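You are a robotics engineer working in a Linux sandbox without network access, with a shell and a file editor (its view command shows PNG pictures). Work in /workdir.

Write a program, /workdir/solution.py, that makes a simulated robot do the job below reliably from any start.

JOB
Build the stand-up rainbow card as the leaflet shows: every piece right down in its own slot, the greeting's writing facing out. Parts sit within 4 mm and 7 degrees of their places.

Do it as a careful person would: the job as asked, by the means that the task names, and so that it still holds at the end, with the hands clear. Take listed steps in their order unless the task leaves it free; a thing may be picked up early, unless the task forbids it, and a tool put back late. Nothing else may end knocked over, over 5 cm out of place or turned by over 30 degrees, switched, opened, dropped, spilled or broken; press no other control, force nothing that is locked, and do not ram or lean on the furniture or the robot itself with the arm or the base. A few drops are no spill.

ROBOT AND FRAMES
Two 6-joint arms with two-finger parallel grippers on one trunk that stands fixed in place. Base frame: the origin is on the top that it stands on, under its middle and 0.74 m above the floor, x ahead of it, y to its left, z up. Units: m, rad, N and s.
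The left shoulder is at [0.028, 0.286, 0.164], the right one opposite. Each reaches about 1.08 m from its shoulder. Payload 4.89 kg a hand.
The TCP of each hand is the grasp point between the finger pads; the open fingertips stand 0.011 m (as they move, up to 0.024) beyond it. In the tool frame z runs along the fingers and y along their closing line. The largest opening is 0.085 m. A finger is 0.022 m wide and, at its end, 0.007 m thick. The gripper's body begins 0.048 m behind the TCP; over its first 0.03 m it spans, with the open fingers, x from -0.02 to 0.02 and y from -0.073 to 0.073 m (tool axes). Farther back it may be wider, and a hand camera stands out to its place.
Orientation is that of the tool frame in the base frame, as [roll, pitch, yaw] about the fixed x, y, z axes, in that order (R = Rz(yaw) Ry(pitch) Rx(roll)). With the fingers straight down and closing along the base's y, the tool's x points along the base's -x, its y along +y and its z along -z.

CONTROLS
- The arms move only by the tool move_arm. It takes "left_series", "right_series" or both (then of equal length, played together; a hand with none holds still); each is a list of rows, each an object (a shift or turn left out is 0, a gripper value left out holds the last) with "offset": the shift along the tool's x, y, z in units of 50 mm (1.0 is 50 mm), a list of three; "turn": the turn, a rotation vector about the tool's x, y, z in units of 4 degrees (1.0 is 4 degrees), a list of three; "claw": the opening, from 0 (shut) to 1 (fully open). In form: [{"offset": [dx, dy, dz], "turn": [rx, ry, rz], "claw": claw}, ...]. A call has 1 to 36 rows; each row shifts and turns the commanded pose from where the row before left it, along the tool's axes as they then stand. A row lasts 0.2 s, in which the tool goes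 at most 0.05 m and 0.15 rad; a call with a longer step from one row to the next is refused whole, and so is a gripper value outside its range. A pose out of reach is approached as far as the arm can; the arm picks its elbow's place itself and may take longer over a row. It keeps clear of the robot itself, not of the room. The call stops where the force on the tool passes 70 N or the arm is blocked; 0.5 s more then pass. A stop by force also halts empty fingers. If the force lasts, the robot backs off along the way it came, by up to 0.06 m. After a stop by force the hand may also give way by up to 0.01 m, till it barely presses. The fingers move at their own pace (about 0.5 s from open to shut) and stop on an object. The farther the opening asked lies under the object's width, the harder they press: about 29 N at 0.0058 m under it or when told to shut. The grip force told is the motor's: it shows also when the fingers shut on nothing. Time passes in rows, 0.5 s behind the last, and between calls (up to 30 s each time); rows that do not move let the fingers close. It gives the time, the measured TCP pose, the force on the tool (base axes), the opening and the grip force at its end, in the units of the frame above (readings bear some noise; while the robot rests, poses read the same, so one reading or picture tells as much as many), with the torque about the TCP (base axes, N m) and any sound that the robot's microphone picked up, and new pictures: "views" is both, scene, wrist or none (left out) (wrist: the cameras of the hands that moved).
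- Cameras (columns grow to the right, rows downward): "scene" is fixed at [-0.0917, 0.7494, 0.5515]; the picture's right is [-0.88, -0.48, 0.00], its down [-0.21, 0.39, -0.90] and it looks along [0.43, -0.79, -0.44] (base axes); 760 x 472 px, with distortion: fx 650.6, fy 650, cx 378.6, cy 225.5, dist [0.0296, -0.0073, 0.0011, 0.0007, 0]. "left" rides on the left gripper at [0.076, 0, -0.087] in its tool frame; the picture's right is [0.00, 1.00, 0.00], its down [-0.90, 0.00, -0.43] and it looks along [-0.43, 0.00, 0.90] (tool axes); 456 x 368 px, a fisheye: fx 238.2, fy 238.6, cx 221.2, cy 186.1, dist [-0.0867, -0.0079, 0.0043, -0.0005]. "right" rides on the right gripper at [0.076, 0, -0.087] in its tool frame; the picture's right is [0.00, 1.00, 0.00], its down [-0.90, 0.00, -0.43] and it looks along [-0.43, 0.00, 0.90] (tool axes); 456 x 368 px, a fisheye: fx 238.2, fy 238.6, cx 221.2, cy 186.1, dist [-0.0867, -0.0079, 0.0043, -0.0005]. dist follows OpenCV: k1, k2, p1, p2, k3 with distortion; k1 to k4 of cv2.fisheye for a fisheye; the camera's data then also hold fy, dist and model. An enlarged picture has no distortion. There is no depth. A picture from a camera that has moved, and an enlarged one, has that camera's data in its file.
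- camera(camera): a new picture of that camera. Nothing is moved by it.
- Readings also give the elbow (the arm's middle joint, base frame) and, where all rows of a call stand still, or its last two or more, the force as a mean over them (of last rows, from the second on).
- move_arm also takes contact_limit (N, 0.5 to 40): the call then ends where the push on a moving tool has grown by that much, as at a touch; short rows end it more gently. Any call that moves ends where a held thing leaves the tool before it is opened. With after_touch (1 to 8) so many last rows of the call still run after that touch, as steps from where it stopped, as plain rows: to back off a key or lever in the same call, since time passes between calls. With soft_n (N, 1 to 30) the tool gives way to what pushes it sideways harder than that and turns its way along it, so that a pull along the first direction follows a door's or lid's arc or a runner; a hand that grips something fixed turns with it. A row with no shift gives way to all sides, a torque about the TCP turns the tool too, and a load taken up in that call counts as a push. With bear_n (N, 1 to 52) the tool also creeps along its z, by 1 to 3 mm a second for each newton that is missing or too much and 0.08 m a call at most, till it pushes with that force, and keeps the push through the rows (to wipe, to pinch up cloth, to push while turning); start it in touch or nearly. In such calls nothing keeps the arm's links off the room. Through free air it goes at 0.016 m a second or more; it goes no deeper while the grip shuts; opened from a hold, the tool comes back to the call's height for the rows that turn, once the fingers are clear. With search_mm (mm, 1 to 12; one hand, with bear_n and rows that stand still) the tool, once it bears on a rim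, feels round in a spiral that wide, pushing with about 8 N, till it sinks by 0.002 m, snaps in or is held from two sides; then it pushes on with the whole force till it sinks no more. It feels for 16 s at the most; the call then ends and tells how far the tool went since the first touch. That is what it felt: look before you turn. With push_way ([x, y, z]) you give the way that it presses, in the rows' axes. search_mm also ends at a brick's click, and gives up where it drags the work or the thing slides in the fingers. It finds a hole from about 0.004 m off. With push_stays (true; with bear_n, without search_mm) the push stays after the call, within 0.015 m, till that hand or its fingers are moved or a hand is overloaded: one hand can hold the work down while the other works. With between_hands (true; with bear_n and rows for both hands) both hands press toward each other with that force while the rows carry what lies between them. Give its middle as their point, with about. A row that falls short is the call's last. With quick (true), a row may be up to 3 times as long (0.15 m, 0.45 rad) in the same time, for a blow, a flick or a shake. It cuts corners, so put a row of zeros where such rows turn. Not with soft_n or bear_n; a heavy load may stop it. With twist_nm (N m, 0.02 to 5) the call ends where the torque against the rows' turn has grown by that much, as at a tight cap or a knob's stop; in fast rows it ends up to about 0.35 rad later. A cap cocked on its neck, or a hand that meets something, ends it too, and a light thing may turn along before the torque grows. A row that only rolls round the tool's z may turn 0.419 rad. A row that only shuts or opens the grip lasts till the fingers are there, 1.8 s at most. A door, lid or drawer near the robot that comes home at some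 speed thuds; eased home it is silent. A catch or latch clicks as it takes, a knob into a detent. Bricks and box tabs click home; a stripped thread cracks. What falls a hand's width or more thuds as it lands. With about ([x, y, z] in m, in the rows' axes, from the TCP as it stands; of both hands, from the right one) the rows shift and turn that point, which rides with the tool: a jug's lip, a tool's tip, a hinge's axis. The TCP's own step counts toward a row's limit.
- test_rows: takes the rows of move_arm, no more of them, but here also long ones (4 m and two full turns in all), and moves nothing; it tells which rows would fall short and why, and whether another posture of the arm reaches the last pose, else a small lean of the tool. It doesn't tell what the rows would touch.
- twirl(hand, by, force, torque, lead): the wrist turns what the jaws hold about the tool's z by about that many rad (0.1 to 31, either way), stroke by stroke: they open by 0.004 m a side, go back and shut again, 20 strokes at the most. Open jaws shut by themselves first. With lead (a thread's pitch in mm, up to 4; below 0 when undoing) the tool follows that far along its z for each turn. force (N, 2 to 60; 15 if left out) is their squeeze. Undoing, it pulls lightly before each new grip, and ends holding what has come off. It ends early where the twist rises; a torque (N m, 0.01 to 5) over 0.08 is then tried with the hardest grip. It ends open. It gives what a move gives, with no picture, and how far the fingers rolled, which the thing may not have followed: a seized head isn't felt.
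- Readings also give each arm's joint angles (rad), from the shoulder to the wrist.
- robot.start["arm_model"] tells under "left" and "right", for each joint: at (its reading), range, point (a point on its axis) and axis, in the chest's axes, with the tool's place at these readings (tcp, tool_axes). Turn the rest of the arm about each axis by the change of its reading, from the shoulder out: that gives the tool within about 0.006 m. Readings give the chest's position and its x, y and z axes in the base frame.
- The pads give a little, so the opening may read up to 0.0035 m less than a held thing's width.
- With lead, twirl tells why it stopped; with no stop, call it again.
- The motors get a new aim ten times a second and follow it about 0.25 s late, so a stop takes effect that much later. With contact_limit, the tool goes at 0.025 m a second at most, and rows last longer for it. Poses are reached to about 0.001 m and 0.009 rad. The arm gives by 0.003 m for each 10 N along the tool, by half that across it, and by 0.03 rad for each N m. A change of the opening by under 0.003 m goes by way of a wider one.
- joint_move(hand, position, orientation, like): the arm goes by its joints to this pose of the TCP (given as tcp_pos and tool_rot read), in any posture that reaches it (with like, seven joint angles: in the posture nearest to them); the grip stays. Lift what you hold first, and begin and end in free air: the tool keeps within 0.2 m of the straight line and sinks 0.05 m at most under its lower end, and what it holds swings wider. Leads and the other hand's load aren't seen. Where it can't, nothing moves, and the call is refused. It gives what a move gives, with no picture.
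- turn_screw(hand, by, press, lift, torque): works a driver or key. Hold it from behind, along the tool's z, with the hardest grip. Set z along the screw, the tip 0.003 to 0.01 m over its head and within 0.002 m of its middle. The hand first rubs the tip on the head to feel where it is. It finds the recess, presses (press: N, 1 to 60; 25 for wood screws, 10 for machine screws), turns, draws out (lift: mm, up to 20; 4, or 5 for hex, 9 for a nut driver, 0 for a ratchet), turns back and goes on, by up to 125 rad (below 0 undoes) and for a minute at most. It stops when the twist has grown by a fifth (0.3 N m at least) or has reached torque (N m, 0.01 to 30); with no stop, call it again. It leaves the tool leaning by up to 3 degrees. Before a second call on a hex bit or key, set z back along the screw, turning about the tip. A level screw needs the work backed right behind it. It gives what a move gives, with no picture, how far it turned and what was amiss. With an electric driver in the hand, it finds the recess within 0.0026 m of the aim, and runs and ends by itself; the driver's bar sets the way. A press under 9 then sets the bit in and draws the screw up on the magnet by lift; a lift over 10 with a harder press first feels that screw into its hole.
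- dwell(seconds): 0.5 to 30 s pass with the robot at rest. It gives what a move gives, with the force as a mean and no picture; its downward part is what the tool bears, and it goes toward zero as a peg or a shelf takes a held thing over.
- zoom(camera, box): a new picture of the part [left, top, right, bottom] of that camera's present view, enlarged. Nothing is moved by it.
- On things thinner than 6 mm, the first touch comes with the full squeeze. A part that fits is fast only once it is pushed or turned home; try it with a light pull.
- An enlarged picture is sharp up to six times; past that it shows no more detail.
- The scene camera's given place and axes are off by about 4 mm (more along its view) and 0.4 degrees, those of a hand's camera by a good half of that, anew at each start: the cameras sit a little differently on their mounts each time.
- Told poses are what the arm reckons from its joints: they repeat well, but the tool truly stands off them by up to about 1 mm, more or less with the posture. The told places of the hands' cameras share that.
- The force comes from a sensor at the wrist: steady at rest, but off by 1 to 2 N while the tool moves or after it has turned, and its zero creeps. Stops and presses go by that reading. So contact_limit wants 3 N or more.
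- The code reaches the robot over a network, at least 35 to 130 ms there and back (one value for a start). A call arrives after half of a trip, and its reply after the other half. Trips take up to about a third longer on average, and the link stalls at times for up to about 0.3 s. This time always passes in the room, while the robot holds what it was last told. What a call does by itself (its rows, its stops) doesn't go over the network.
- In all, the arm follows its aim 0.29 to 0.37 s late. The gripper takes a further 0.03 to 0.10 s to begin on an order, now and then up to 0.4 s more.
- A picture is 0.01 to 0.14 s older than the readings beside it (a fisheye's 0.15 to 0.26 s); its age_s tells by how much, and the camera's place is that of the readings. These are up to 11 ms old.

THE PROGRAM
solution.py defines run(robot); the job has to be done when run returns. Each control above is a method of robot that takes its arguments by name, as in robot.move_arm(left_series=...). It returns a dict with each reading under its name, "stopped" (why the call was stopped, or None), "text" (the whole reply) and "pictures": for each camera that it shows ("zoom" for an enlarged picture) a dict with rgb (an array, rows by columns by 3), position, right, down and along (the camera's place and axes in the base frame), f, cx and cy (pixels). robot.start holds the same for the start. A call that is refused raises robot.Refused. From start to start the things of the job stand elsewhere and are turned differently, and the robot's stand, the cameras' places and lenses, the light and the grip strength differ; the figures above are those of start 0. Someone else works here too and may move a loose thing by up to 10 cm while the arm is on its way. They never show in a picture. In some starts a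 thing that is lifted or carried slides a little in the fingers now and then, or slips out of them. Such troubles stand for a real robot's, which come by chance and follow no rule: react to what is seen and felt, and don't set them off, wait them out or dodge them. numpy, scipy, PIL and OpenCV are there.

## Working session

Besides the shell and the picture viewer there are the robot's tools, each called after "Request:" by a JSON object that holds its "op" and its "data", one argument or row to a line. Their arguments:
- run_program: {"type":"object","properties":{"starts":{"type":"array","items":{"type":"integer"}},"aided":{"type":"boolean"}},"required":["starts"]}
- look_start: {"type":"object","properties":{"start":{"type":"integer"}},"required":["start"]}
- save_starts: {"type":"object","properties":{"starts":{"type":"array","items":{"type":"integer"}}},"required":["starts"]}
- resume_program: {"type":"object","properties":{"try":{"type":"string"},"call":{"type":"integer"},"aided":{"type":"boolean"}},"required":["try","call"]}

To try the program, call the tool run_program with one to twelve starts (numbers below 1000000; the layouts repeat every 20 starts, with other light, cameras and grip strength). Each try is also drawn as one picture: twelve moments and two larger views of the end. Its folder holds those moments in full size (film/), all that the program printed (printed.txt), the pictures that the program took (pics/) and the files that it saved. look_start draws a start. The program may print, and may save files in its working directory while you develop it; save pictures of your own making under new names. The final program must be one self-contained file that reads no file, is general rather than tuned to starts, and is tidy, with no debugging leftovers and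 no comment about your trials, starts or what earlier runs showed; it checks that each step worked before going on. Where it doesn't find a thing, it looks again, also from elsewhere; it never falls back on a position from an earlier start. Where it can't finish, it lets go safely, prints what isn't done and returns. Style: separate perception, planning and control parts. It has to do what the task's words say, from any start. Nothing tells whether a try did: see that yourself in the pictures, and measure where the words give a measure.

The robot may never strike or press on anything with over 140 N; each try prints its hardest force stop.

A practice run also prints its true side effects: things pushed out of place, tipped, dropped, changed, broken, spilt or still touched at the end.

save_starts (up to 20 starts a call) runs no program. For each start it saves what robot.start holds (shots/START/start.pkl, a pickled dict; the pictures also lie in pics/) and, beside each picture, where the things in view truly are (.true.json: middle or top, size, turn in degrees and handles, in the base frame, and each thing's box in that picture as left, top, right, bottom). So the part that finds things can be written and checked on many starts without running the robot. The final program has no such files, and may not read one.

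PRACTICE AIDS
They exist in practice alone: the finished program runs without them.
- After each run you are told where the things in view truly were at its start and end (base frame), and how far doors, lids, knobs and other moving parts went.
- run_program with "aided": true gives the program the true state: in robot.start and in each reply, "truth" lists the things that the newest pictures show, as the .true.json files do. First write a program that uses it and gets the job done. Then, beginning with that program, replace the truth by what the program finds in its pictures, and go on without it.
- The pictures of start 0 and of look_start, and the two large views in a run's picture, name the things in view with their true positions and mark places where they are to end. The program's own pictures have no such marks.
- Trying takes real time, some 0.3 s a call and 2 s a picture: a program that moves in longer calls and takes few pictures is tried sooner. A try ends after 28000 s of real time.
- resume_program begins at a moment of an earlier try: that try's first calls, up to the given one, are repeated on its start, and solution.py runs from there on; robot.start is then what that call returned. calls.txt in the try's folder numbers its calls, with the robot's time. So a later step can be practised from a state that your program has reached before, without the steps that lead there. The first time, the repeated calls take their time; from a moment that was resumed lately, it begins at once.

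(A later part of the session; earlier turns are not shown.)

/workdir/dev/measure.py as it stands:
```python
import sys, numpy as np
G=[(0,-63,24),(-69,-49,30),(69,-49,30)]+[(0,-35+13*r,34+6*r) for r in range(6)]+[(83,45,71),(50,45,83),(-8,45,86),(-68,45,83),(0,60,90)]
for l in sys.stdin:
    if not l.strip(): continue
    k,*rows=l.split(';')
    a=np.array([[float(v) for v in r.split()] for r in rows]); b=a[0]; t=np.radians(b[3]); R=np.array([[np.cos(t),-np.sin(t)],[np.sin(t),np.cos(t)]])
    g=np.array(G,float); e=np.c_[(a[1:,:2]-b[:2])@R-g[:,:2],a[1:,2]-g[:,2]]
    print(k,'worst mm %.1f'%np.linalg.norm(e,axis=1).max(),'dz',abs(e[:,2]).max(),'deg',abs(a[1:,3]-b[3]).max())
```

Request:
{"op": "run_program", "data": {
  "starts": [210,211,212,213,214,215,216,217,218,219]
}}

```text
start 210: the program ran to its end; ended at 660 s after 388 calls; force stops 0; side effects: none; picture: runs/026_start210/film.png
truly, at the start (base frame, m): slotted card base middle [0.191, -0.044, 0.01], turned -159.0 degrees; greeting banner middle [0.261, -0.304, 0.024], turned -92.0 degrees; paper cloud middle [0.315, -0.259, 0.03], turned -92.0 degrees; paper cloud middle [0.311, -0.353, 0.03], turned -92.0 degrees; purple rainbow arch middle [0.241, 0.246, 0.034], turned -96.0 degrees; blue rainbow arch middle [0.274, 0.242, 0.04], turned -96.0 degrees; green rainbow arch middle [0.308, 0.239, 0.046], turned -96.0 degrees; yellow rainbow arch middle [0.342, 0.235, 0.052], turned -96.0 degrees; orange rainbow arch middle [0.376, 0.232, 0.058], turned -96.0 degrees; red rainbow arch middle [0.41, 0.228, 0.064], turned -96.0 degrees; pink paper balloon middle [0.371, -0.266, 0.071], turned -92.0 degrees; teal paper balloon middle [0.367, -0.35, 0.083], turned -92.0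 degrees; purple paper balloon middle [0.427, -0.35, 0.086], turned -92.0 degrees; paper sun middle [0.43, -0.27, 0.083], turned -92.0 degrees; sky panel middle [0.442, 0.225, 0.09], turned -96.0 degrees; rainbow card leaflet middle [0.598, -0.038, 0.133], turned -94.0 degrees
truly, at the end (base frame, m): slotted card base middle [0.19, -0.04, 0.01], turned -157.0 degrees; greeting banner middle [0.166, 0.018, 0.024], turned -157.0 degrees; paper cloud middle [0.235, 0.031, 0.03], turned -157.0 degrees; paper cloud middle [0.108, -0.022, 0.03], turned -157.0 degrees; purple rainbow arch middle [0.177, -0.008, 0.034], turned -157.0 degrees; blue rainbow arch middle [0.181, -0.02, 0.04], turned -157.0 degrees; green rainbow arch middle [0.187, -0.032, 0.046], turned -158.0 degrees; yellow rainbow arch middle [0.192, -0.044, 0.052], turned -158.0 degrees; orange rainbow arch middle [0.197, -0.056, 0.058], turned -157.0 degrees; red rainbow arch middle [0.202, -0.069, 0.064], turned -157.0 degrees; pink paper balloon middle [0.131, -0.114, 0.071], turned -157.0 degrees; teal paper balloon middle [0.161, -0.101, 0.083], turned -158.0 degrees; purple paper balloon middle [0.215, -0.079, 0.086], turned -157.0 degrees; paper sun middle [0.27, -0.056, 0.083], turned -158.0 degrees; sky panel middle [0.213, -0.096, 0.09], turned -157.0 degrees; narrow drying rack middle [0.347, -0.307, 0.01], turned -92.0 degrees
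The card is built.

start 211: the program ran to its end; ended at 735 s after 403 calls; force stops 0; side effects: none; picture: runs/026_start211/film.png
truly, at the start (base frame, m): slotted card base middle [0.188, 0.007, 0.01], turned 91.0 degrees; greeting banner middle [0.205, -0.245, 0.024], turned -90.0 degrees; paper cloud middle [0.257, -0.198, 0.03], turned -90.0 degrees; paper cloud middle [0.257, -0.292, 0.03], turned -90.0 degrees; purple rainbow arch middle [0.195, 0.261, 0.034], turned -92.0 degrees; blue rainbow arch middle [0.229, 0.26, 0.04], turned -92.0 degrees; green rainbow arch middle [0.263, 0.258, 0.046], turned -92.0 degrees; yellow rainbow arch middle [0.297, 0.257, 0.052], turned -92.0 degrees; orange rainbow arch middle [0.331, 0.255, 0.058], turned -92.0 degrees; red rainbow arch middle [0.365, 0.254, 0.064], turned -92.0 degrees; pink paper balloon middle [0.314, -0.203, 0.071], turned -90.0 degrees; teal paper balloon middle [0.313, -0.287, 0.083], turned -90.0 degrees; purple paper balloon middle [0.373, -0.285, 0.086], turned -90.0 degrees; paper sun middle [0.373, -0.205, 0.083], turned -90.0 degrees; sky panel middle [0.397, 0.253, 0.09], turned -92.0 degrees; rainbow card leaflet middle [0.547, -0.046, 0.133], turned -94.0 degrees
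truly, at the end (base frame, m): slotted card base middle [0.188, 0.007, 0.01], turned 91.0 degrees; greeting banner middle [0.251, 0.007, 0.024], turned 91.0 degrees; paper cloud middle [0.238, -0.061, 0.03], turned 91.0 degrees; paper cloud middle [0.236, 0.076, 0.03], turned 91.0 degrees; purple rainbow arch middle [0.223, 0.007, 0.034], turned 91.0 degrees; blue rainbow arch middle [0.21, 0.007, 0.04], turned 91.0 degrees; green rainbow arch middle [0.197, 0.007, 0.046], turned 91.0 degrees; yellow rainbow arch middle [0.183, 0.007, 0.052], turned 91.0 degrees; orange rainbow arch middle [0.172, 0.007, 0.058], turned 91.0 degrees; red rainbow arch middle [0.159, 0.006, 0.064], turned 91.0 degrees; pink paper balloon middle [0.141, 0.088, 0.071], turned 91.0 degrees; teal paper balloon middle [0.143, 0.056, 0.083], turned 91.0 degrees; purple paper balloon middle [0.144, -0.002, 0.086], turned 91.0 degrees; paper sun middle [0.144, -0.062, 0.083], turned 91.0 degrees; sky panel middle [0.128, 0.006, 0.09], turned 91.0 degrees; wide drying rack middle [0.297, 0.257, 0.01], turned -92.0 degrees
The card is built.

start 212: the program ran to its end; ended at 746 s after 399 calls; force stops 0; side effects: none; picture: runs/026_start212/film.png
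truly, at the start (base frame, m): slotted card base middle [0.157, -0.007, 0.01], turned 96.0 degrees; greeting banner middle [0.205, -0.244, 0.024], turned -89.0 degrees; paper cloud middle [0.256, -0.196, 0.03], turned -89.0 degrees; paper cloud middle [0.258, -0.29, 0.03], turned -89.0 degrees; purple rainbow arch middle [0.196, 0.257, 0.034], turned -86.0 degrees; blue rainbow arch middle [0.23, 0.259, 0.04], turned -86.0 degrees; green rainbow arch middle [0.264, 0.262, 0.046], turned -86.0 degrees; yellow rainbow arch middle [0.298, 0.264, 0.052], turned -86.0 degrees; orange rainbow arch middle [0.331, 0.267, 0.058], turned -86.0 degrees; red rainbow arch middle [0.365, 0.27, 0.064], turned -86.0 degrees; pink paper balloon middle [0.313, -0.2, 0.071], turned -89.0 degrees; teal paper balloon middle [0.313, -0.284, 0.083], turned -89.0 degrees; purple paper balloon middle [0.373, -0.28, 0.086], turned -89.0 degrees; paper sun middle [0.371, -0.2, 0.083], turned -89.0 degrees; sky panel middle [0.398, 0.272, 0.09], turned -86.0 degrees; rainbow card leaflet middle [0.543, -0.046, 0.133], turned -91.0 degrees
truly, at the end (base frame, m): slotted card base middle [0.16, -0.008, 0.01], turned 97.0 degrees; greeting banner middle [0.223, 0.0, 0.024], turned 97.0 degrees; paper cloud middle [0.217, -0.07, 0.03], turned 97.0 degrees; paper cloud middle [0.201, 0.067, 0.03], turned 97.0 degrees; purple rainbow arch middle [0.195, -0.003, 0.034], turned 97.0 degrees; blue rainbow arch middle [0.182, -0.005, 0.04], turned 97.0 degrees; green rainbow arch middle [0.169, -0.006, 0.046], turned 97.0 degrees; yellow rainbow arch middle [0.156, -0.008, 0.052], turned 97.0 degrees; orange rainbow arch middle [0.144, -0.009, 0.058], turned 97.0 degrees; red rainbow arch middle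 [0.129, -0.012, 0.064], turned 97.0 degrees; pink paper balloon middle [0.106, 0.069, 0.071], turned 97.0 degrees; teal paper balloon middle [0.109, 0.037, 0.083], turned 96.0 degrees; purple paper balloon middle [0.117, -0.021, 0.086], turned 97.0 degrees; paper sun middle [0.125, -0.08, 0.083], turned 97.0 degrees; sky panel middle [0.101, -0.015, 0.09], turned 97.0 degrees; wide drying rack middle [0.298, 0.264, 0.01], turned -86.0 degrees
The card is built.

start 213: the program ran to its end; ended at 634 s after 401 calls; force stops 0; side effects: none; picture: runs/026_start213/film.png
truly, at the start (base frame, m): slotted card base middle [0.242, 0.069, 0.01], turned -41.0 degrees; greeting banner middle [0.27, -0.196, 0.024], turned -88.0 degrees; paper cloud middle [0.32, -0.147, 0.03], turned -88.0 degrees; paper cloud middle [0.323, -0.241, 0.03], turned -88.0 degrees; purple rainbow arch middle [0.245, 0.314, 0.034], turned -89.0 degrees; blue rainbow arch middle [0.279, 0.314, 0.04], turned -89.0 degrees; green rainbow arch middle [0.313, 0.315, 0.046], turned -89.0 degrees; yellow rainbow arch middle [0.347, 0.315, 0.052], turned -89.0 degrees; orange rainbow arch middle [0.381, 0.316, 0.058], turned -89.0 degrees; red rainbow arch middle [0.415, 0.316, 0.064], turned -89.0 degrees; pink paper balloon middle [0.377, -0.15, 0.071], turned -88.0 degrees; teal paper balloon middle [0.379, -0.234, 0.083], turned -88.0 degrees; purple paper balloon middle [0.438, -0.229, 0.086], turned -88.0 degrees; paper sun middle [0.435, -0.15, 0.083], turned -88.0 degrees; sky panel middle [0.448, 0.317, 0.09], turned -89.0 degrees; rainbow card leaflet middle [0.591, 0.03, 0.133], turned -90.0 degrees
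truly, at the end (base frame, m): slotted card base middle [0.241, 0.067, 0.01], turned -41.0 degrees; greeting banner middle [0.2, 0.02, 0.024], turned -41.0 degrees; paper cloud middle [0.157, 0.075, 0.03], turned -41.0 degrees; paper cloud middle [0.261, -0.016, 0.03], turned -41.0 degrees; purple rainbow arch middle [0.219, 0.04, 0.034], turned -41.0 degrees; blue rainbow arch middle [0.227, 0.05, 0.04], turned -41.0 degrees; green rainbow arch middle [0.235, 0.06, 0.046], turned -41.0 degrees; yellow rainbow arch middle [0.245, 0.07, 0.052], turned -41.0 degrees; orange rainbow arch middle [0.252, 0.08, 0.058], turned -41.0 degrees; red rainbow arch middle [0.262, 0.09, 0.064], turned -41.0 degrees; pink paper balloon middle [0.334, 0.048, 0.071], turned -41.0 degrees; teal paper balloon middle [0.309, 0.068, 0.083], turned -41.0 degrees; purple paper balloon middle [0.265, 0.106, 0.086], turned -41.0 degrees; paper sun middle [0.22, 0.145, 0.083], turned -41.0 degrees; sky panel middle [0.281, 0.112, 0.09], turned -41.0 degrees; wide drying rack middle [0.347, 0.315, 0.01], turned -89.0 degrees
The card is built.

start 214: the program ran to its end; ended at 835 s after 455 calls; force stops 0; side effects: none; picture: runs/026_start214/film.png
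truly, at the start (base frame, m): slotted card base middle [0.207, -0.06, 0.01], turned -28.0 degrees; greeting banner middle [0.209, -0.321, 0.024], turned -84.0 degrees; paper cloud middle [0.256, -0.268, 0.03], turned -84.0 degrees; paper cloud middle [0.266, -0.362, 0.03], turned -84.0 degrees; purple rainbow arch middle [0.195, 0.21, 0.034], turned -84.0 degrees; blue rainbow arch middle [0.229, 0.214, 0.04], turned -84.0 degrees; green rainbow arch middle [0.263, 0.217, 0.046], turned -84.0 degrees; yellow rainbow arch middle [0.297, 0.221, 0.052], turned -84.0 degrees; orange rainbow arch middle [0.331, 0.224, 0.058], turned -84.0 degrees; red rainbow arch middle [0.364, 0.228, 0.064], turned -84.0 degrees; pink paper balloon middle [0.313, -0.267, 0.071], turned -84.0 degrees; teal paper balloon middle [0.32, -0.351, 0.083], turned -84.0 degrees; purple paper balloon middle [0.38, -0.342, 0.086], turned -84.0 degrees; paper sun middle [0.371, -0.263, 0.083], turned -84.0 degrees; sky panel middle [0.397, 0.231, 0.09], turned -84.0 degrees; rainbow card leaflet middle [0.55, -0.023, 0.133], turned -86.0 degrees
truly, at the end (base frame, m): slotted card base middle [0.205, -0.062, 0.01], turned -29.0 degrees; greeting banner middle [0.174, -0.117, 0.024], turned -29.0 degrees; paper cloud middle [0.121, -0.072, 0.03], turned -29.0 degrees; paper cloud middle [0.242, -0.139, 0.03], turned -29.0 degrees; purple rainbow arch middle [0.188, -0.093, 0.034], turned -29.0 degrees; blue rainbow arch middle [0.195, -0.082, 0.04], turned -29.0 degrees; green rainbow arch middle [0.201, -0.07, 0.046], turned -29.0 degrees; yellow rainbow arch middle [0.207, -0.059, 0.052], turned -29.0 degrees; orange rainbow arch middle [0.213, -0.048, 0.058], turned -29.0 degrees;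 red rainbow arch middle [0.22, -0.035, 0.064], turned -29.0 degrees; pink paper balloon middle [0.3, -0.063, 0.071], turned -29.0 degrees; teal paper balloon middle [0.271, -0.046, 0.083], turned -29.0 degrees; purple paper balloon middle [0.22, -0.019, 0.086], turned -29.0 degrees; paper sun middle [0.167, 0.009, 0.083], turned -29.0 degrees; sky panel middle [0.234, -0.01, 0.09], turned -29.0 degrees; narrow drying rack middle [0.294, -0.311, 0.01], turned -84.0 degrees
The card is built.

start 215: the program ran to its end; ended at 713 s after 425 calls; force stops 0; side effects: none; picture: runs/026_start215/film.png
truly, at the start (base frame, m): slotted card base middle [0.148, 0.212, 0.01], turned -136.0 degrees; greeting banner middle [0.255, -0.045, 0.024], turned -90.0 degrees; paper cloud middle [0.307, 0.002, 0.03], turned -90.0 degrees; paper cloud middle [0.307, -0.092, 0.03], turned -90.0 degrees; purple rainbow arch middle [0.238, 0.46, 0.034], turned -90.0 degrees; blue rainbow arch middle [0.272, 0.46, 0.04], turned -90.0 degrees; green rainbow arch middle [0.306, 0.46, 0.046], turned -90.0 degrees; yellow rainbow arch middle [0.34, 0.46, 0.052], turned -90.0 degrees; orange rainbow arch middle [0.374, 0.46, 0.058], turned -90.0 degrees; red rainbow arch middle [0.408, 0.46, 0.064], turned -90.0 degrees; pink paper balloon middle [0.364, -0.003, 0.071], turned -90.0 degrees; teal paper balloon middle [0.363, -0.087, 0.083], turned -90.0 degrees; purple paper balloon middle [0.422, -0.085, 0.086], turned -90.0 degrees; paper sun middle [0.422, -0.005, 0.083], turned -90.0 degrees; sky panel middle [0.441, 0.46, 0.09], turned -90.0 degrees; rainbow card leaflet middle [0.584, 0.191, 0.133], turned -88.0 degrees
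truly, at the end (base frame, m): slotted card base middle [0.146, 0.212, 0.01], turned -136.0 degrees; greeting banner middle [0.102, 0.257, 0.024], turned -136.0 degrees; paper cloud middle [0.161, 0.295, 0.03], turned -136.0 degrees; paper cloud middle [0.062, 0.199, 0.03], turned -136.0 degrees; purple rainbow arch middle [0.122, 0.237, 0.034], turned -136.0 degrees; blue rainbow arch middle [0.131, 0.228, 0.04], turned -136.0 degrees; green rainbow arch middle [0.14, 0.218, 0.046], turned -136.0 degrees; yellow rainbow arch middle [0.149, 0.209, 0.052], turned -136.0 degrees; orange rainbow arch middle [0.158, 0.199, 0.058], turned -136.0 degrees; red rainbow arch middle [0.168, 0.189, 0.064], turned -136.0 degrees; pink paper balloon middle [0.119, 0.121, 0.071], turned -136.0 degrees; teal paper balloon middle [0.141, 0.144, 0.083], turned -136.0 degrees; purple paper balloon middle [0.183, 0.185, 0.086], turned -135.0 degrees; paper sun middle [0.226, 0.227, 0.083], turned -136.0 degrees; sky panel middle [0.188, 0.169, 0.09], turned -136.0 degrees; rainbow card leaflet middle [0.584, 0.191, 0.133], turned -88.0 degrees
The orange arch: it was not felt to be right down.
The card is built.

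start 216: the program ran to its end; ended at 854 s after 486 calls; force stops 0; side effects: none; picture: runs/026_start216/film.png
truly, at the start (base frame, m): slotted card base middle [0.311, -0.032, 0.01], turned 4.0 degrees; greeting banner middle [0.266, -0.262, 0.024], turned -87.0 degrees; paper cloud middle [0.316, -0.213, 0.03], turned -87.0 degrees; paper cloud middle [0.32, -0.307, 0.03], turned -87.0 degrees; purple rainbow arch middle [0.238, 0.238, 0.034], turned -88.0 degrees; blue rainbow arch middle [0.272, 0.239, 0.04], turned -88.0 degrees; green rainbow arch middle [0.306, 0.24, 0.046], turned -88.0 degrees; yellow rainbow arch middle [0.34, 0.241, 0.052], turned -88.0 degrees; orange rainbow arch middle [0.374, 0.242, 0.058], turned -88.0 degrees; red rainbow arch middle [0.408, 0.243, 0.064], turned -88.0 degrees; pink paper balloon middle [0.373, -0.215, 0.071], turned -87.0 degrees; teal paper balloon middle [0.375, -0.299, 0.083], turned -87.0 degrees; purple paper balloon middle [0.435, -0.294, 0.086], turned -87.0 degrees; paper sun middle [0.431, -0.214, 0.083], turned -87.0 degrees; sky panel middle [0.441, 0.244, 0.09], turned -88.0 degrees; rainbow card leaflet middle [0.602, 0.074, 0.133], turned -87.0 degrees
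truly, at the end (base frame, m): slotted card base middle [0.313, -0.034, 0.01], turned 3.0 degrees; greeting banner middle [0.317, -0.097, 0.024], turned 3.0 degrees; paper cloud middle [0.247, -0.086, 0.03], turned 3.0 degrees; paper cloud middle [0.385, -0.079, 0.03], turned 3.0 degrees; purple rainbow arch middle [0.315, -0.069, 0.034], turned 3.0 degrees; blue rainbow arch middle [0.314, -0.056, 0.04], turned 3.0 degrees; green rainbow arch middle [0.314, -0.043, 0.046], turned 3.0 degrees; yellow rainbow arch middle [0.313, -0.03, 0.052], turned 3.0 degrees; orange rainbow arch middle [0.312, -0.017, 0.058], turned 3.0 degrees; red rainbow arch middle [0.311, -0.003, 0.064], turned 3.0 degrees; pink paper balloon middle [0.393, 0.016, 0.071], turned 3.0 degrees; teal paper balloon middle [0.36, 0.014, 0.083], turned 3.0 degrees; purple paper balloon middle [0.302, 0.011, 0.086], turned 3.0 degrees; paper sun middle [0.242, 0.008, 0.083], turned 3.0 degrees; sky panel middle [0.31, 0.026, 0.09], turned 3.0 degrees; narrow drying rack middle [0.351, -0.258, 0.01], turned -87.0 degrees
The green arch: it slipped out of the fingers.
The yellow arch: it slipped out of the fingers.
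The card is built.

start 217: the program ran to its end; ended at 937 s after 508 calls; force stops 0; side effects: none; picture: runs/026_start217/film.png
truly, at the start (base frame, m): slotted card base middle [0.204, -0.004, 0.01], turned 81.0 degrees; greeting banner middle [0.26, -0.252, 0.024], turned -90.0 degrees; paper cloud middle [0.312, -0.205, 0.03], turned -90.0 degrees; paper cloud middle [0.312, -0.299, 0.03], turned -90.0 degrees; purple rainbow arch middle [0.238, 0.263, 0.034], turned -87.0 degrees; blue rainbow arch middle [0.272, 0.265, 0.04], turned -87.0 degrees; green rainbow arch middle [0.306, 0.267, 0.046], turned -87.0 degrees; yellow rainbow arch middle [0.34, 0.269, 0.052], turned -87.0 degrees; orange rainbow arch middle [0.374, 0.27, 0.058], turned -87.0 degrees; red rainbow arch middle [0.408, 0.272, 0.064], turned -87.0 degrees; pink paper balloon middle [0.368, -0.21, 0.071], turned -90.0 degrees; teal paper balloon middle [0.367, -0.294, 0.083], turned -90.0 degrees; purple paper balloon middle [0.427, -0.292, 0.086], turned -90.0 degrees; paper sun middle [0.427, -0.212, 0.083], turned -90.0 degrees; sky panel middle [0.44, 0.274, 0.09], turned -87.0 degrees; rainbow card leaflet middle [0.589, -0.055, 0.133], turned -86.0 degrees
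truly, at the end (base frame, m): slotted card base middle [0.208, -0.005, 0.01], turned 82.0 degrees; greeting banner middle [0.27, -0.014, 0.024], turned 82.0 degrees; paper cloud middle [0.247, -0.081, 0.03], turned 82.0 degrees; paper cloud middle [0.266, 0.057, 0.03], turned 82.0 degrees; purple rainbow arch middle [0.243, -0.01, 0.034], turned 82.0 degrees; blue rainbow arch middle [0.23, -0.008, 0.04], turned 82.0 degrees; green rainbow arch middle [0.217, -0.006, 0.046], turned 82.0 degrees; yellow rainbow arch middle [0.204, -0.005, 0.052], turned 82.0 degrees; orange rainbow arch middle [0.191, -0.003, 0.058], turned 82.0 degrees; red rainbow arch middle [0.177, -0.001, 0.064], turned 82.0 degrees; pink paper balloon middle [0.174, 0.083, 0.071], turned 82.0 degrees; teal paper balloon middle [0.17, 0.051, 0.083], turned 82.0 degrees; purple paper balloon middle [0.162, -0.007, 0.086], turned 82.0 degrees; paper sun middle [0.154, -0.066, 0.083], turned 82.0 degrees; sky panel middle [0.149, 0.003, 0.09], turned 82.0 degrees; wide drying rack middle [0.34, 0.269, 0.01], turned -87.0 degrees
The blue arch: it slipped out of the fingers.
The purple balloon: it slipped out of the fingers.
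The card is built.

start 218: the program ran to its end; ended at 750 s after 416 calls; force stops 0; side effects: none; picture: runs/026_start218/film.png
truly, at the start (base frame, m): slotted card base middle [0.331, 0.13, 0.01], turned -8.0 degrees; greeting banner middle [0.265, -0.133, 0.024], turned -90.0 degrees; paper cloud middle [0.317, -0.086, 0.03], turned -90.0 degrees; paper cloud middle [0.318, -0.18, 0.03], turned -90.0 degrees; purple rainbow arch middle [0.239, 0.422, 0.034], turned -88.0 degrees; blue rainbow arch middle [0.273, 0.424, 0.04], turned -88.0 degrees; green rainbow arch middle [0.307, 0.425, 0.046], turned -88.0 degrees; yellow rainbow arch middle [0.341, 0.426, 0.052], turned -88.0 degrees; orange rainbow arch middle [0.375, 0.427, 0.058], turned -88.0 degrees; red rainbow arch middle [0.409, 0.428, 0.064], turned -88.0 degrees; pink paper balloon middle [0.374, -0.09, 0.071], turned -90.0 degrees; teal paper balloon middle [0.373, -0.174, 0.083], turned -90.0 degrees; purple paper balloon middle [0.433, -0.172, 0.086], turned -90.0 degrees; paper sun middle [0.433, -0.092, 0.083], turned -90.0 degrees; sky panel middle [0.442, 0.43, 0.09], turned -88.0 degrees; rainbow card leaflet middle [0.607, 0.097, 0.133], turned -93.0 degrees
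truly, at the end (base frame, m): slotted card base middle [0.331, 0.128, 0.01], turned -9.0 degrees; greeting banner middle [0.322, 0.066, 0.024], turned -9.0 degrees; paper cloud middle [0.255, 0.09, 0.03], turned -9.0 degrees; paper cloud middle [0.392, 0.07, 0.03], turned -9.0 degrees; purple rainbow arch middle [0.326, 0.094, 0.034], turned -9.0 degrees; blue rainbow arch middle [0.328, 0.106, 0.04], turned -9.0 degrees; green rainbow arch middle [0.33, 0.119, 0.046], turned -9.0 degrees; yellow rainbow arch middle [0.332, 0.131, 0.052], turned -9.0 degrees; orange rainbow arch middle [0.334, 0.146, 0.058], turned -9.0 degrees; red rainbow arch middle [0.335, 0.157, 0.064], turned -9.0 degrees; pink paper balloon middle [0.42, 0.16, 0.071], turned -9.0 degrees; teal paper balloon middle [0.387, 0.165, 0.083], turned -9.0 degrees; purple paper balloon middle [0.33, 0.174, 0.086], turned -8.0 degrees; paper sun middle [0.271, 0.183, 0.083], turned -9.0 degrees; sky panel middle [0.339, 0.186, 0.09], turned -9.0 degrees; wide drying rack middle [0.341, 0.426, 0.01], turned -88.0 degrees
The card is built.

start 219: the program ran to its end; ended at 766 s after 409 calls; force stops 0; side effects: none; picture: runs/026_start219/film.png
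truly, at the start (base frame, m): slotted card base middle [0.314, 0.105, 0.01], turned 56.0 degrees; greeting banner middle [0.255, -0.145, 0.024], turned -91.0 degrees; paper cloud middle [0.307, -0.099, 0.03], turned -91.0 degrees; paper cloud middle [0.306, -0.192, 0.03], turned -91.0 degrees; purple rainbow arch middle [0.238, 0.36, 0.034], turned -90.0 degrees; blue rainbow arch middle [0.272, 0.36, 0.04], turned -90.0 degrees; green rainbow arch middle [0.306, 0.36, 0.046], turned -90.0 degrees; yellow rainbow arch middle [0.34, 0.36, 0.052], turned -90.0 degrees; orange rainbow arch middle [0.374, 0.36, 0.058], turned -90.0 degrees; red rainbow arch middle [0.408, 0.36, 0.064], turned -90.0 degrees; pink paper balloon middle [0.364, -0.104, 0.071], turned -91.0 degrees; teal paper balloon middle [0.361, -0.188, 0.083], turned -91.0 degrees; purple paper balloon middle [0.421, -0.187, 0.086], turned -91.0 degrees; paper sun middle [0.423, -0.107, 0.083], turned -91.0 degrees; sky panel middle [0.441, 0.36, 0.09], turned -90.0 degrees; rainbow card leaflet middle [0.579, 0.062, 0.133], turned -92.0 degrees
truly, at the end (base frame, m): slotted card base middle [0.315, 0.104, 0.01], turned 57.0 degrees; greeting banner middle [0.368, 0.069, 0.024], turned 57.0 degrees; paper cloud middle [0.319, 0.019, 0.03], turned 57.0 degrees; paper cloud middle [0.395, 0.135, 0.03], turned 57.0 degrees; purple rainbow arch middle [0.345, 0.085, 0.034], turned 57.0 degrees; blue rainbow arch middle [0.333, 0.091, 0.04], turned 57.0 degrees; green rainbow arch middle [0.323, 0.099, 0.046], turned 57.0 degrees; yellow rainbow arch middle [0.312, 0.106, 0.052], turned 57.0 degrees; orange rainbow arch middle [0.3, 0.114, 0.058], turned 57.0 degrees; red rainbow arch middle [0.291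, 0.119, 0.064], turned 57.0 degrees; pink paper balloon middle [0.323, 0.198, 0.071], turned 57.0 degrees; teal paper balloon middle [0.305, 0.17, 0.083], turned 57.0 degrees; purple paper balloon middle [0.273, 0.121, 0.086], turned 57.0 degrees; paper sun middle [0.24, 0.072, 0.083], turned 57.0 degrees; sky panel middle [0.266, 0.136, 0.09], turned 57.0 degrees; wide drying rack middle [0.34, 0.36, 0.01], turned -90.0 degrees
The card is built.
```

```bash
cd /workdir && python3 dev/measure.py <<'E'
210;190 -40 10 -157;166 18 24 -157;235 31 30 -157;108 -22 30 -157;177 -8 34 -157;181 -20 40 -157;187 -32 46 -158;192 -44 52 -158;197 -56 58 -157;202 -69 64 -157;131 -114 71 -157;161 -101 83 -158;215 -79 86 -157;270 -56 83 -158;213 -96 90 -157
211;188 7 10 91;251 7 24 91;238 -61 30 91;236 76 30 91;223 7 34 91;210 7 40 91;197 7 46 91;183 7 52 91;172 7 58 91;159 6 64 91;141 88 71 91;143 56 83 91;144 -2 86 91;144 -62 83 91;128 6 90 91
212;160 -8 10 97;223 0 24 97;217 -70 30 97;201 67 30 97;195 -3 34 97;182 -5 40 97;169 -6 46 97;156 -8 52 97;144 -9 58 97;129 -12 64 97;106 69 71 97;109 37 83 96;117 -21 86 97;125 -80 83 97;101 -15 90 97
213;241 67 10 -41;200 20 24 -41;157 75 30 -41;261 -16 30 -41;219 40 34 -41;227 50 40 -41;235 60 46 -41;245 70 52 -41;252 80 58 -41;262 90 64 -41;334 48 71 -41;309 68 83 -41;265 106 86 -41;220 145 83 -41;281 112 90 -41
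214;205 -62 10 -29;174 -117 24 -29;121 -72 30 -29;242 -139 30 -29;188 -93 34 -29;195 -82 40 -29;201 -70 46 -29;207 -59 52 -29;213 -48 58 -29;220 -35 64 -29;300 -63 71 -29;271 -46 83 -29;220 -19 86 -29;167 9 83 -29;234 -10 90 -29
215;146 212 10 -136;102 257 24 -136;161 295 30 -136;62 199 30 -136;122 237 34 -136;131 228 40 -136;140 218 46 -136;149 209 52 -136;158 199 58 -136;168 189 64 -136;119 121 71 -136;141 144 83 -136;183 185 86 -135;226 227 83 -136;188 169 90 -136
216;313 -34 10 3;317 -97 24 3;247 -86 30 3;385 -79 30 3;315 -69 34 3;314 -56 40 3;314 -43 46 3;313 -30 52 3;312 -17 58 3;311 -3 64 3;393 16 71 3;360 14 83 3;302 11 86 3;242 8 83 3;310 26 90 3
217;208 -5 10 82;270 -14 24 82;247 -81 30 82;266 57 30 82;243 -10 34 82;230 -8 40 82;217 -6 46 82;204 -5 52 82;191 -3 58 82;177 -1 64 82;174 83 71 82;170 51 83 82;162 -7 86 82;154 -66 83 82;149 3 90 82
218;331 128 10 -9;322 66 24 -9;255 90 30 -9;392 70 30 -9;326 94 34 -9;328 106 40 -9;330 119 46 -9;332 131 52 -9;334 146 58 -9;335 157 64 -9;420 160 71 -9;387 165 83 -9;330 174 86 -8;271 183 83 -9;339 186 90 -9
219;315 104 10 57;368 69 24 57;319 19 30 57;395 135 30 57;345 85 34 57;333 91 40 57;323 99 46 57;312 106 52 57;300 114 58 57;291 119 64 57;323 198 71 57;305 170 83 57;273 121 86 57;240 72 83 57;266 136 90 57
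E
head -5 runs/026_start215/calls.txt; cat dev/sh.sh
```

```text
210 worst mm 1.4 dz 0.0 deg 1.0
211 worst mm 1.3 dz 0.0 deg 0.0
212 worst mm 1.7 dz 0.0 deg 1.0
213 worst mm 1.7 dz 0.0 deg 0.0
214 worst mm 1.4 dz 0.0 deg 0.0
215 worst mm 1.8 dz 0.0 deg 1.0
216 worst mm 1.1 dz 0.0 deg 0.0
217 worst mm 1.3 dz 0.0 deg 0.0
218 worst mm 1.9 dz 0.0 deg 1.0
219 worst mm 1.8 dz 0.0 deg 0.0
1 3.7 s move_arm
2 7.1 s move_arm
3 7.2 s camera
4 7.3 s camera
5 7.6 s zoom
#!/bin/bash
awk -v a=$2 -v b=$3 '{n=substr($1,2)+0} n>=a&&n<=b' runs/$1/trace.txt | grep -v -E "fit_board|> pick|! pick|fingers \[" | sed -E 's/ [0-9.]+\] +/] /; s/  +/ /g; s/ cpu.*//; s/hand would fall short: row [0-9, ]*//' | cut -c1-${4:-135}; echo
```

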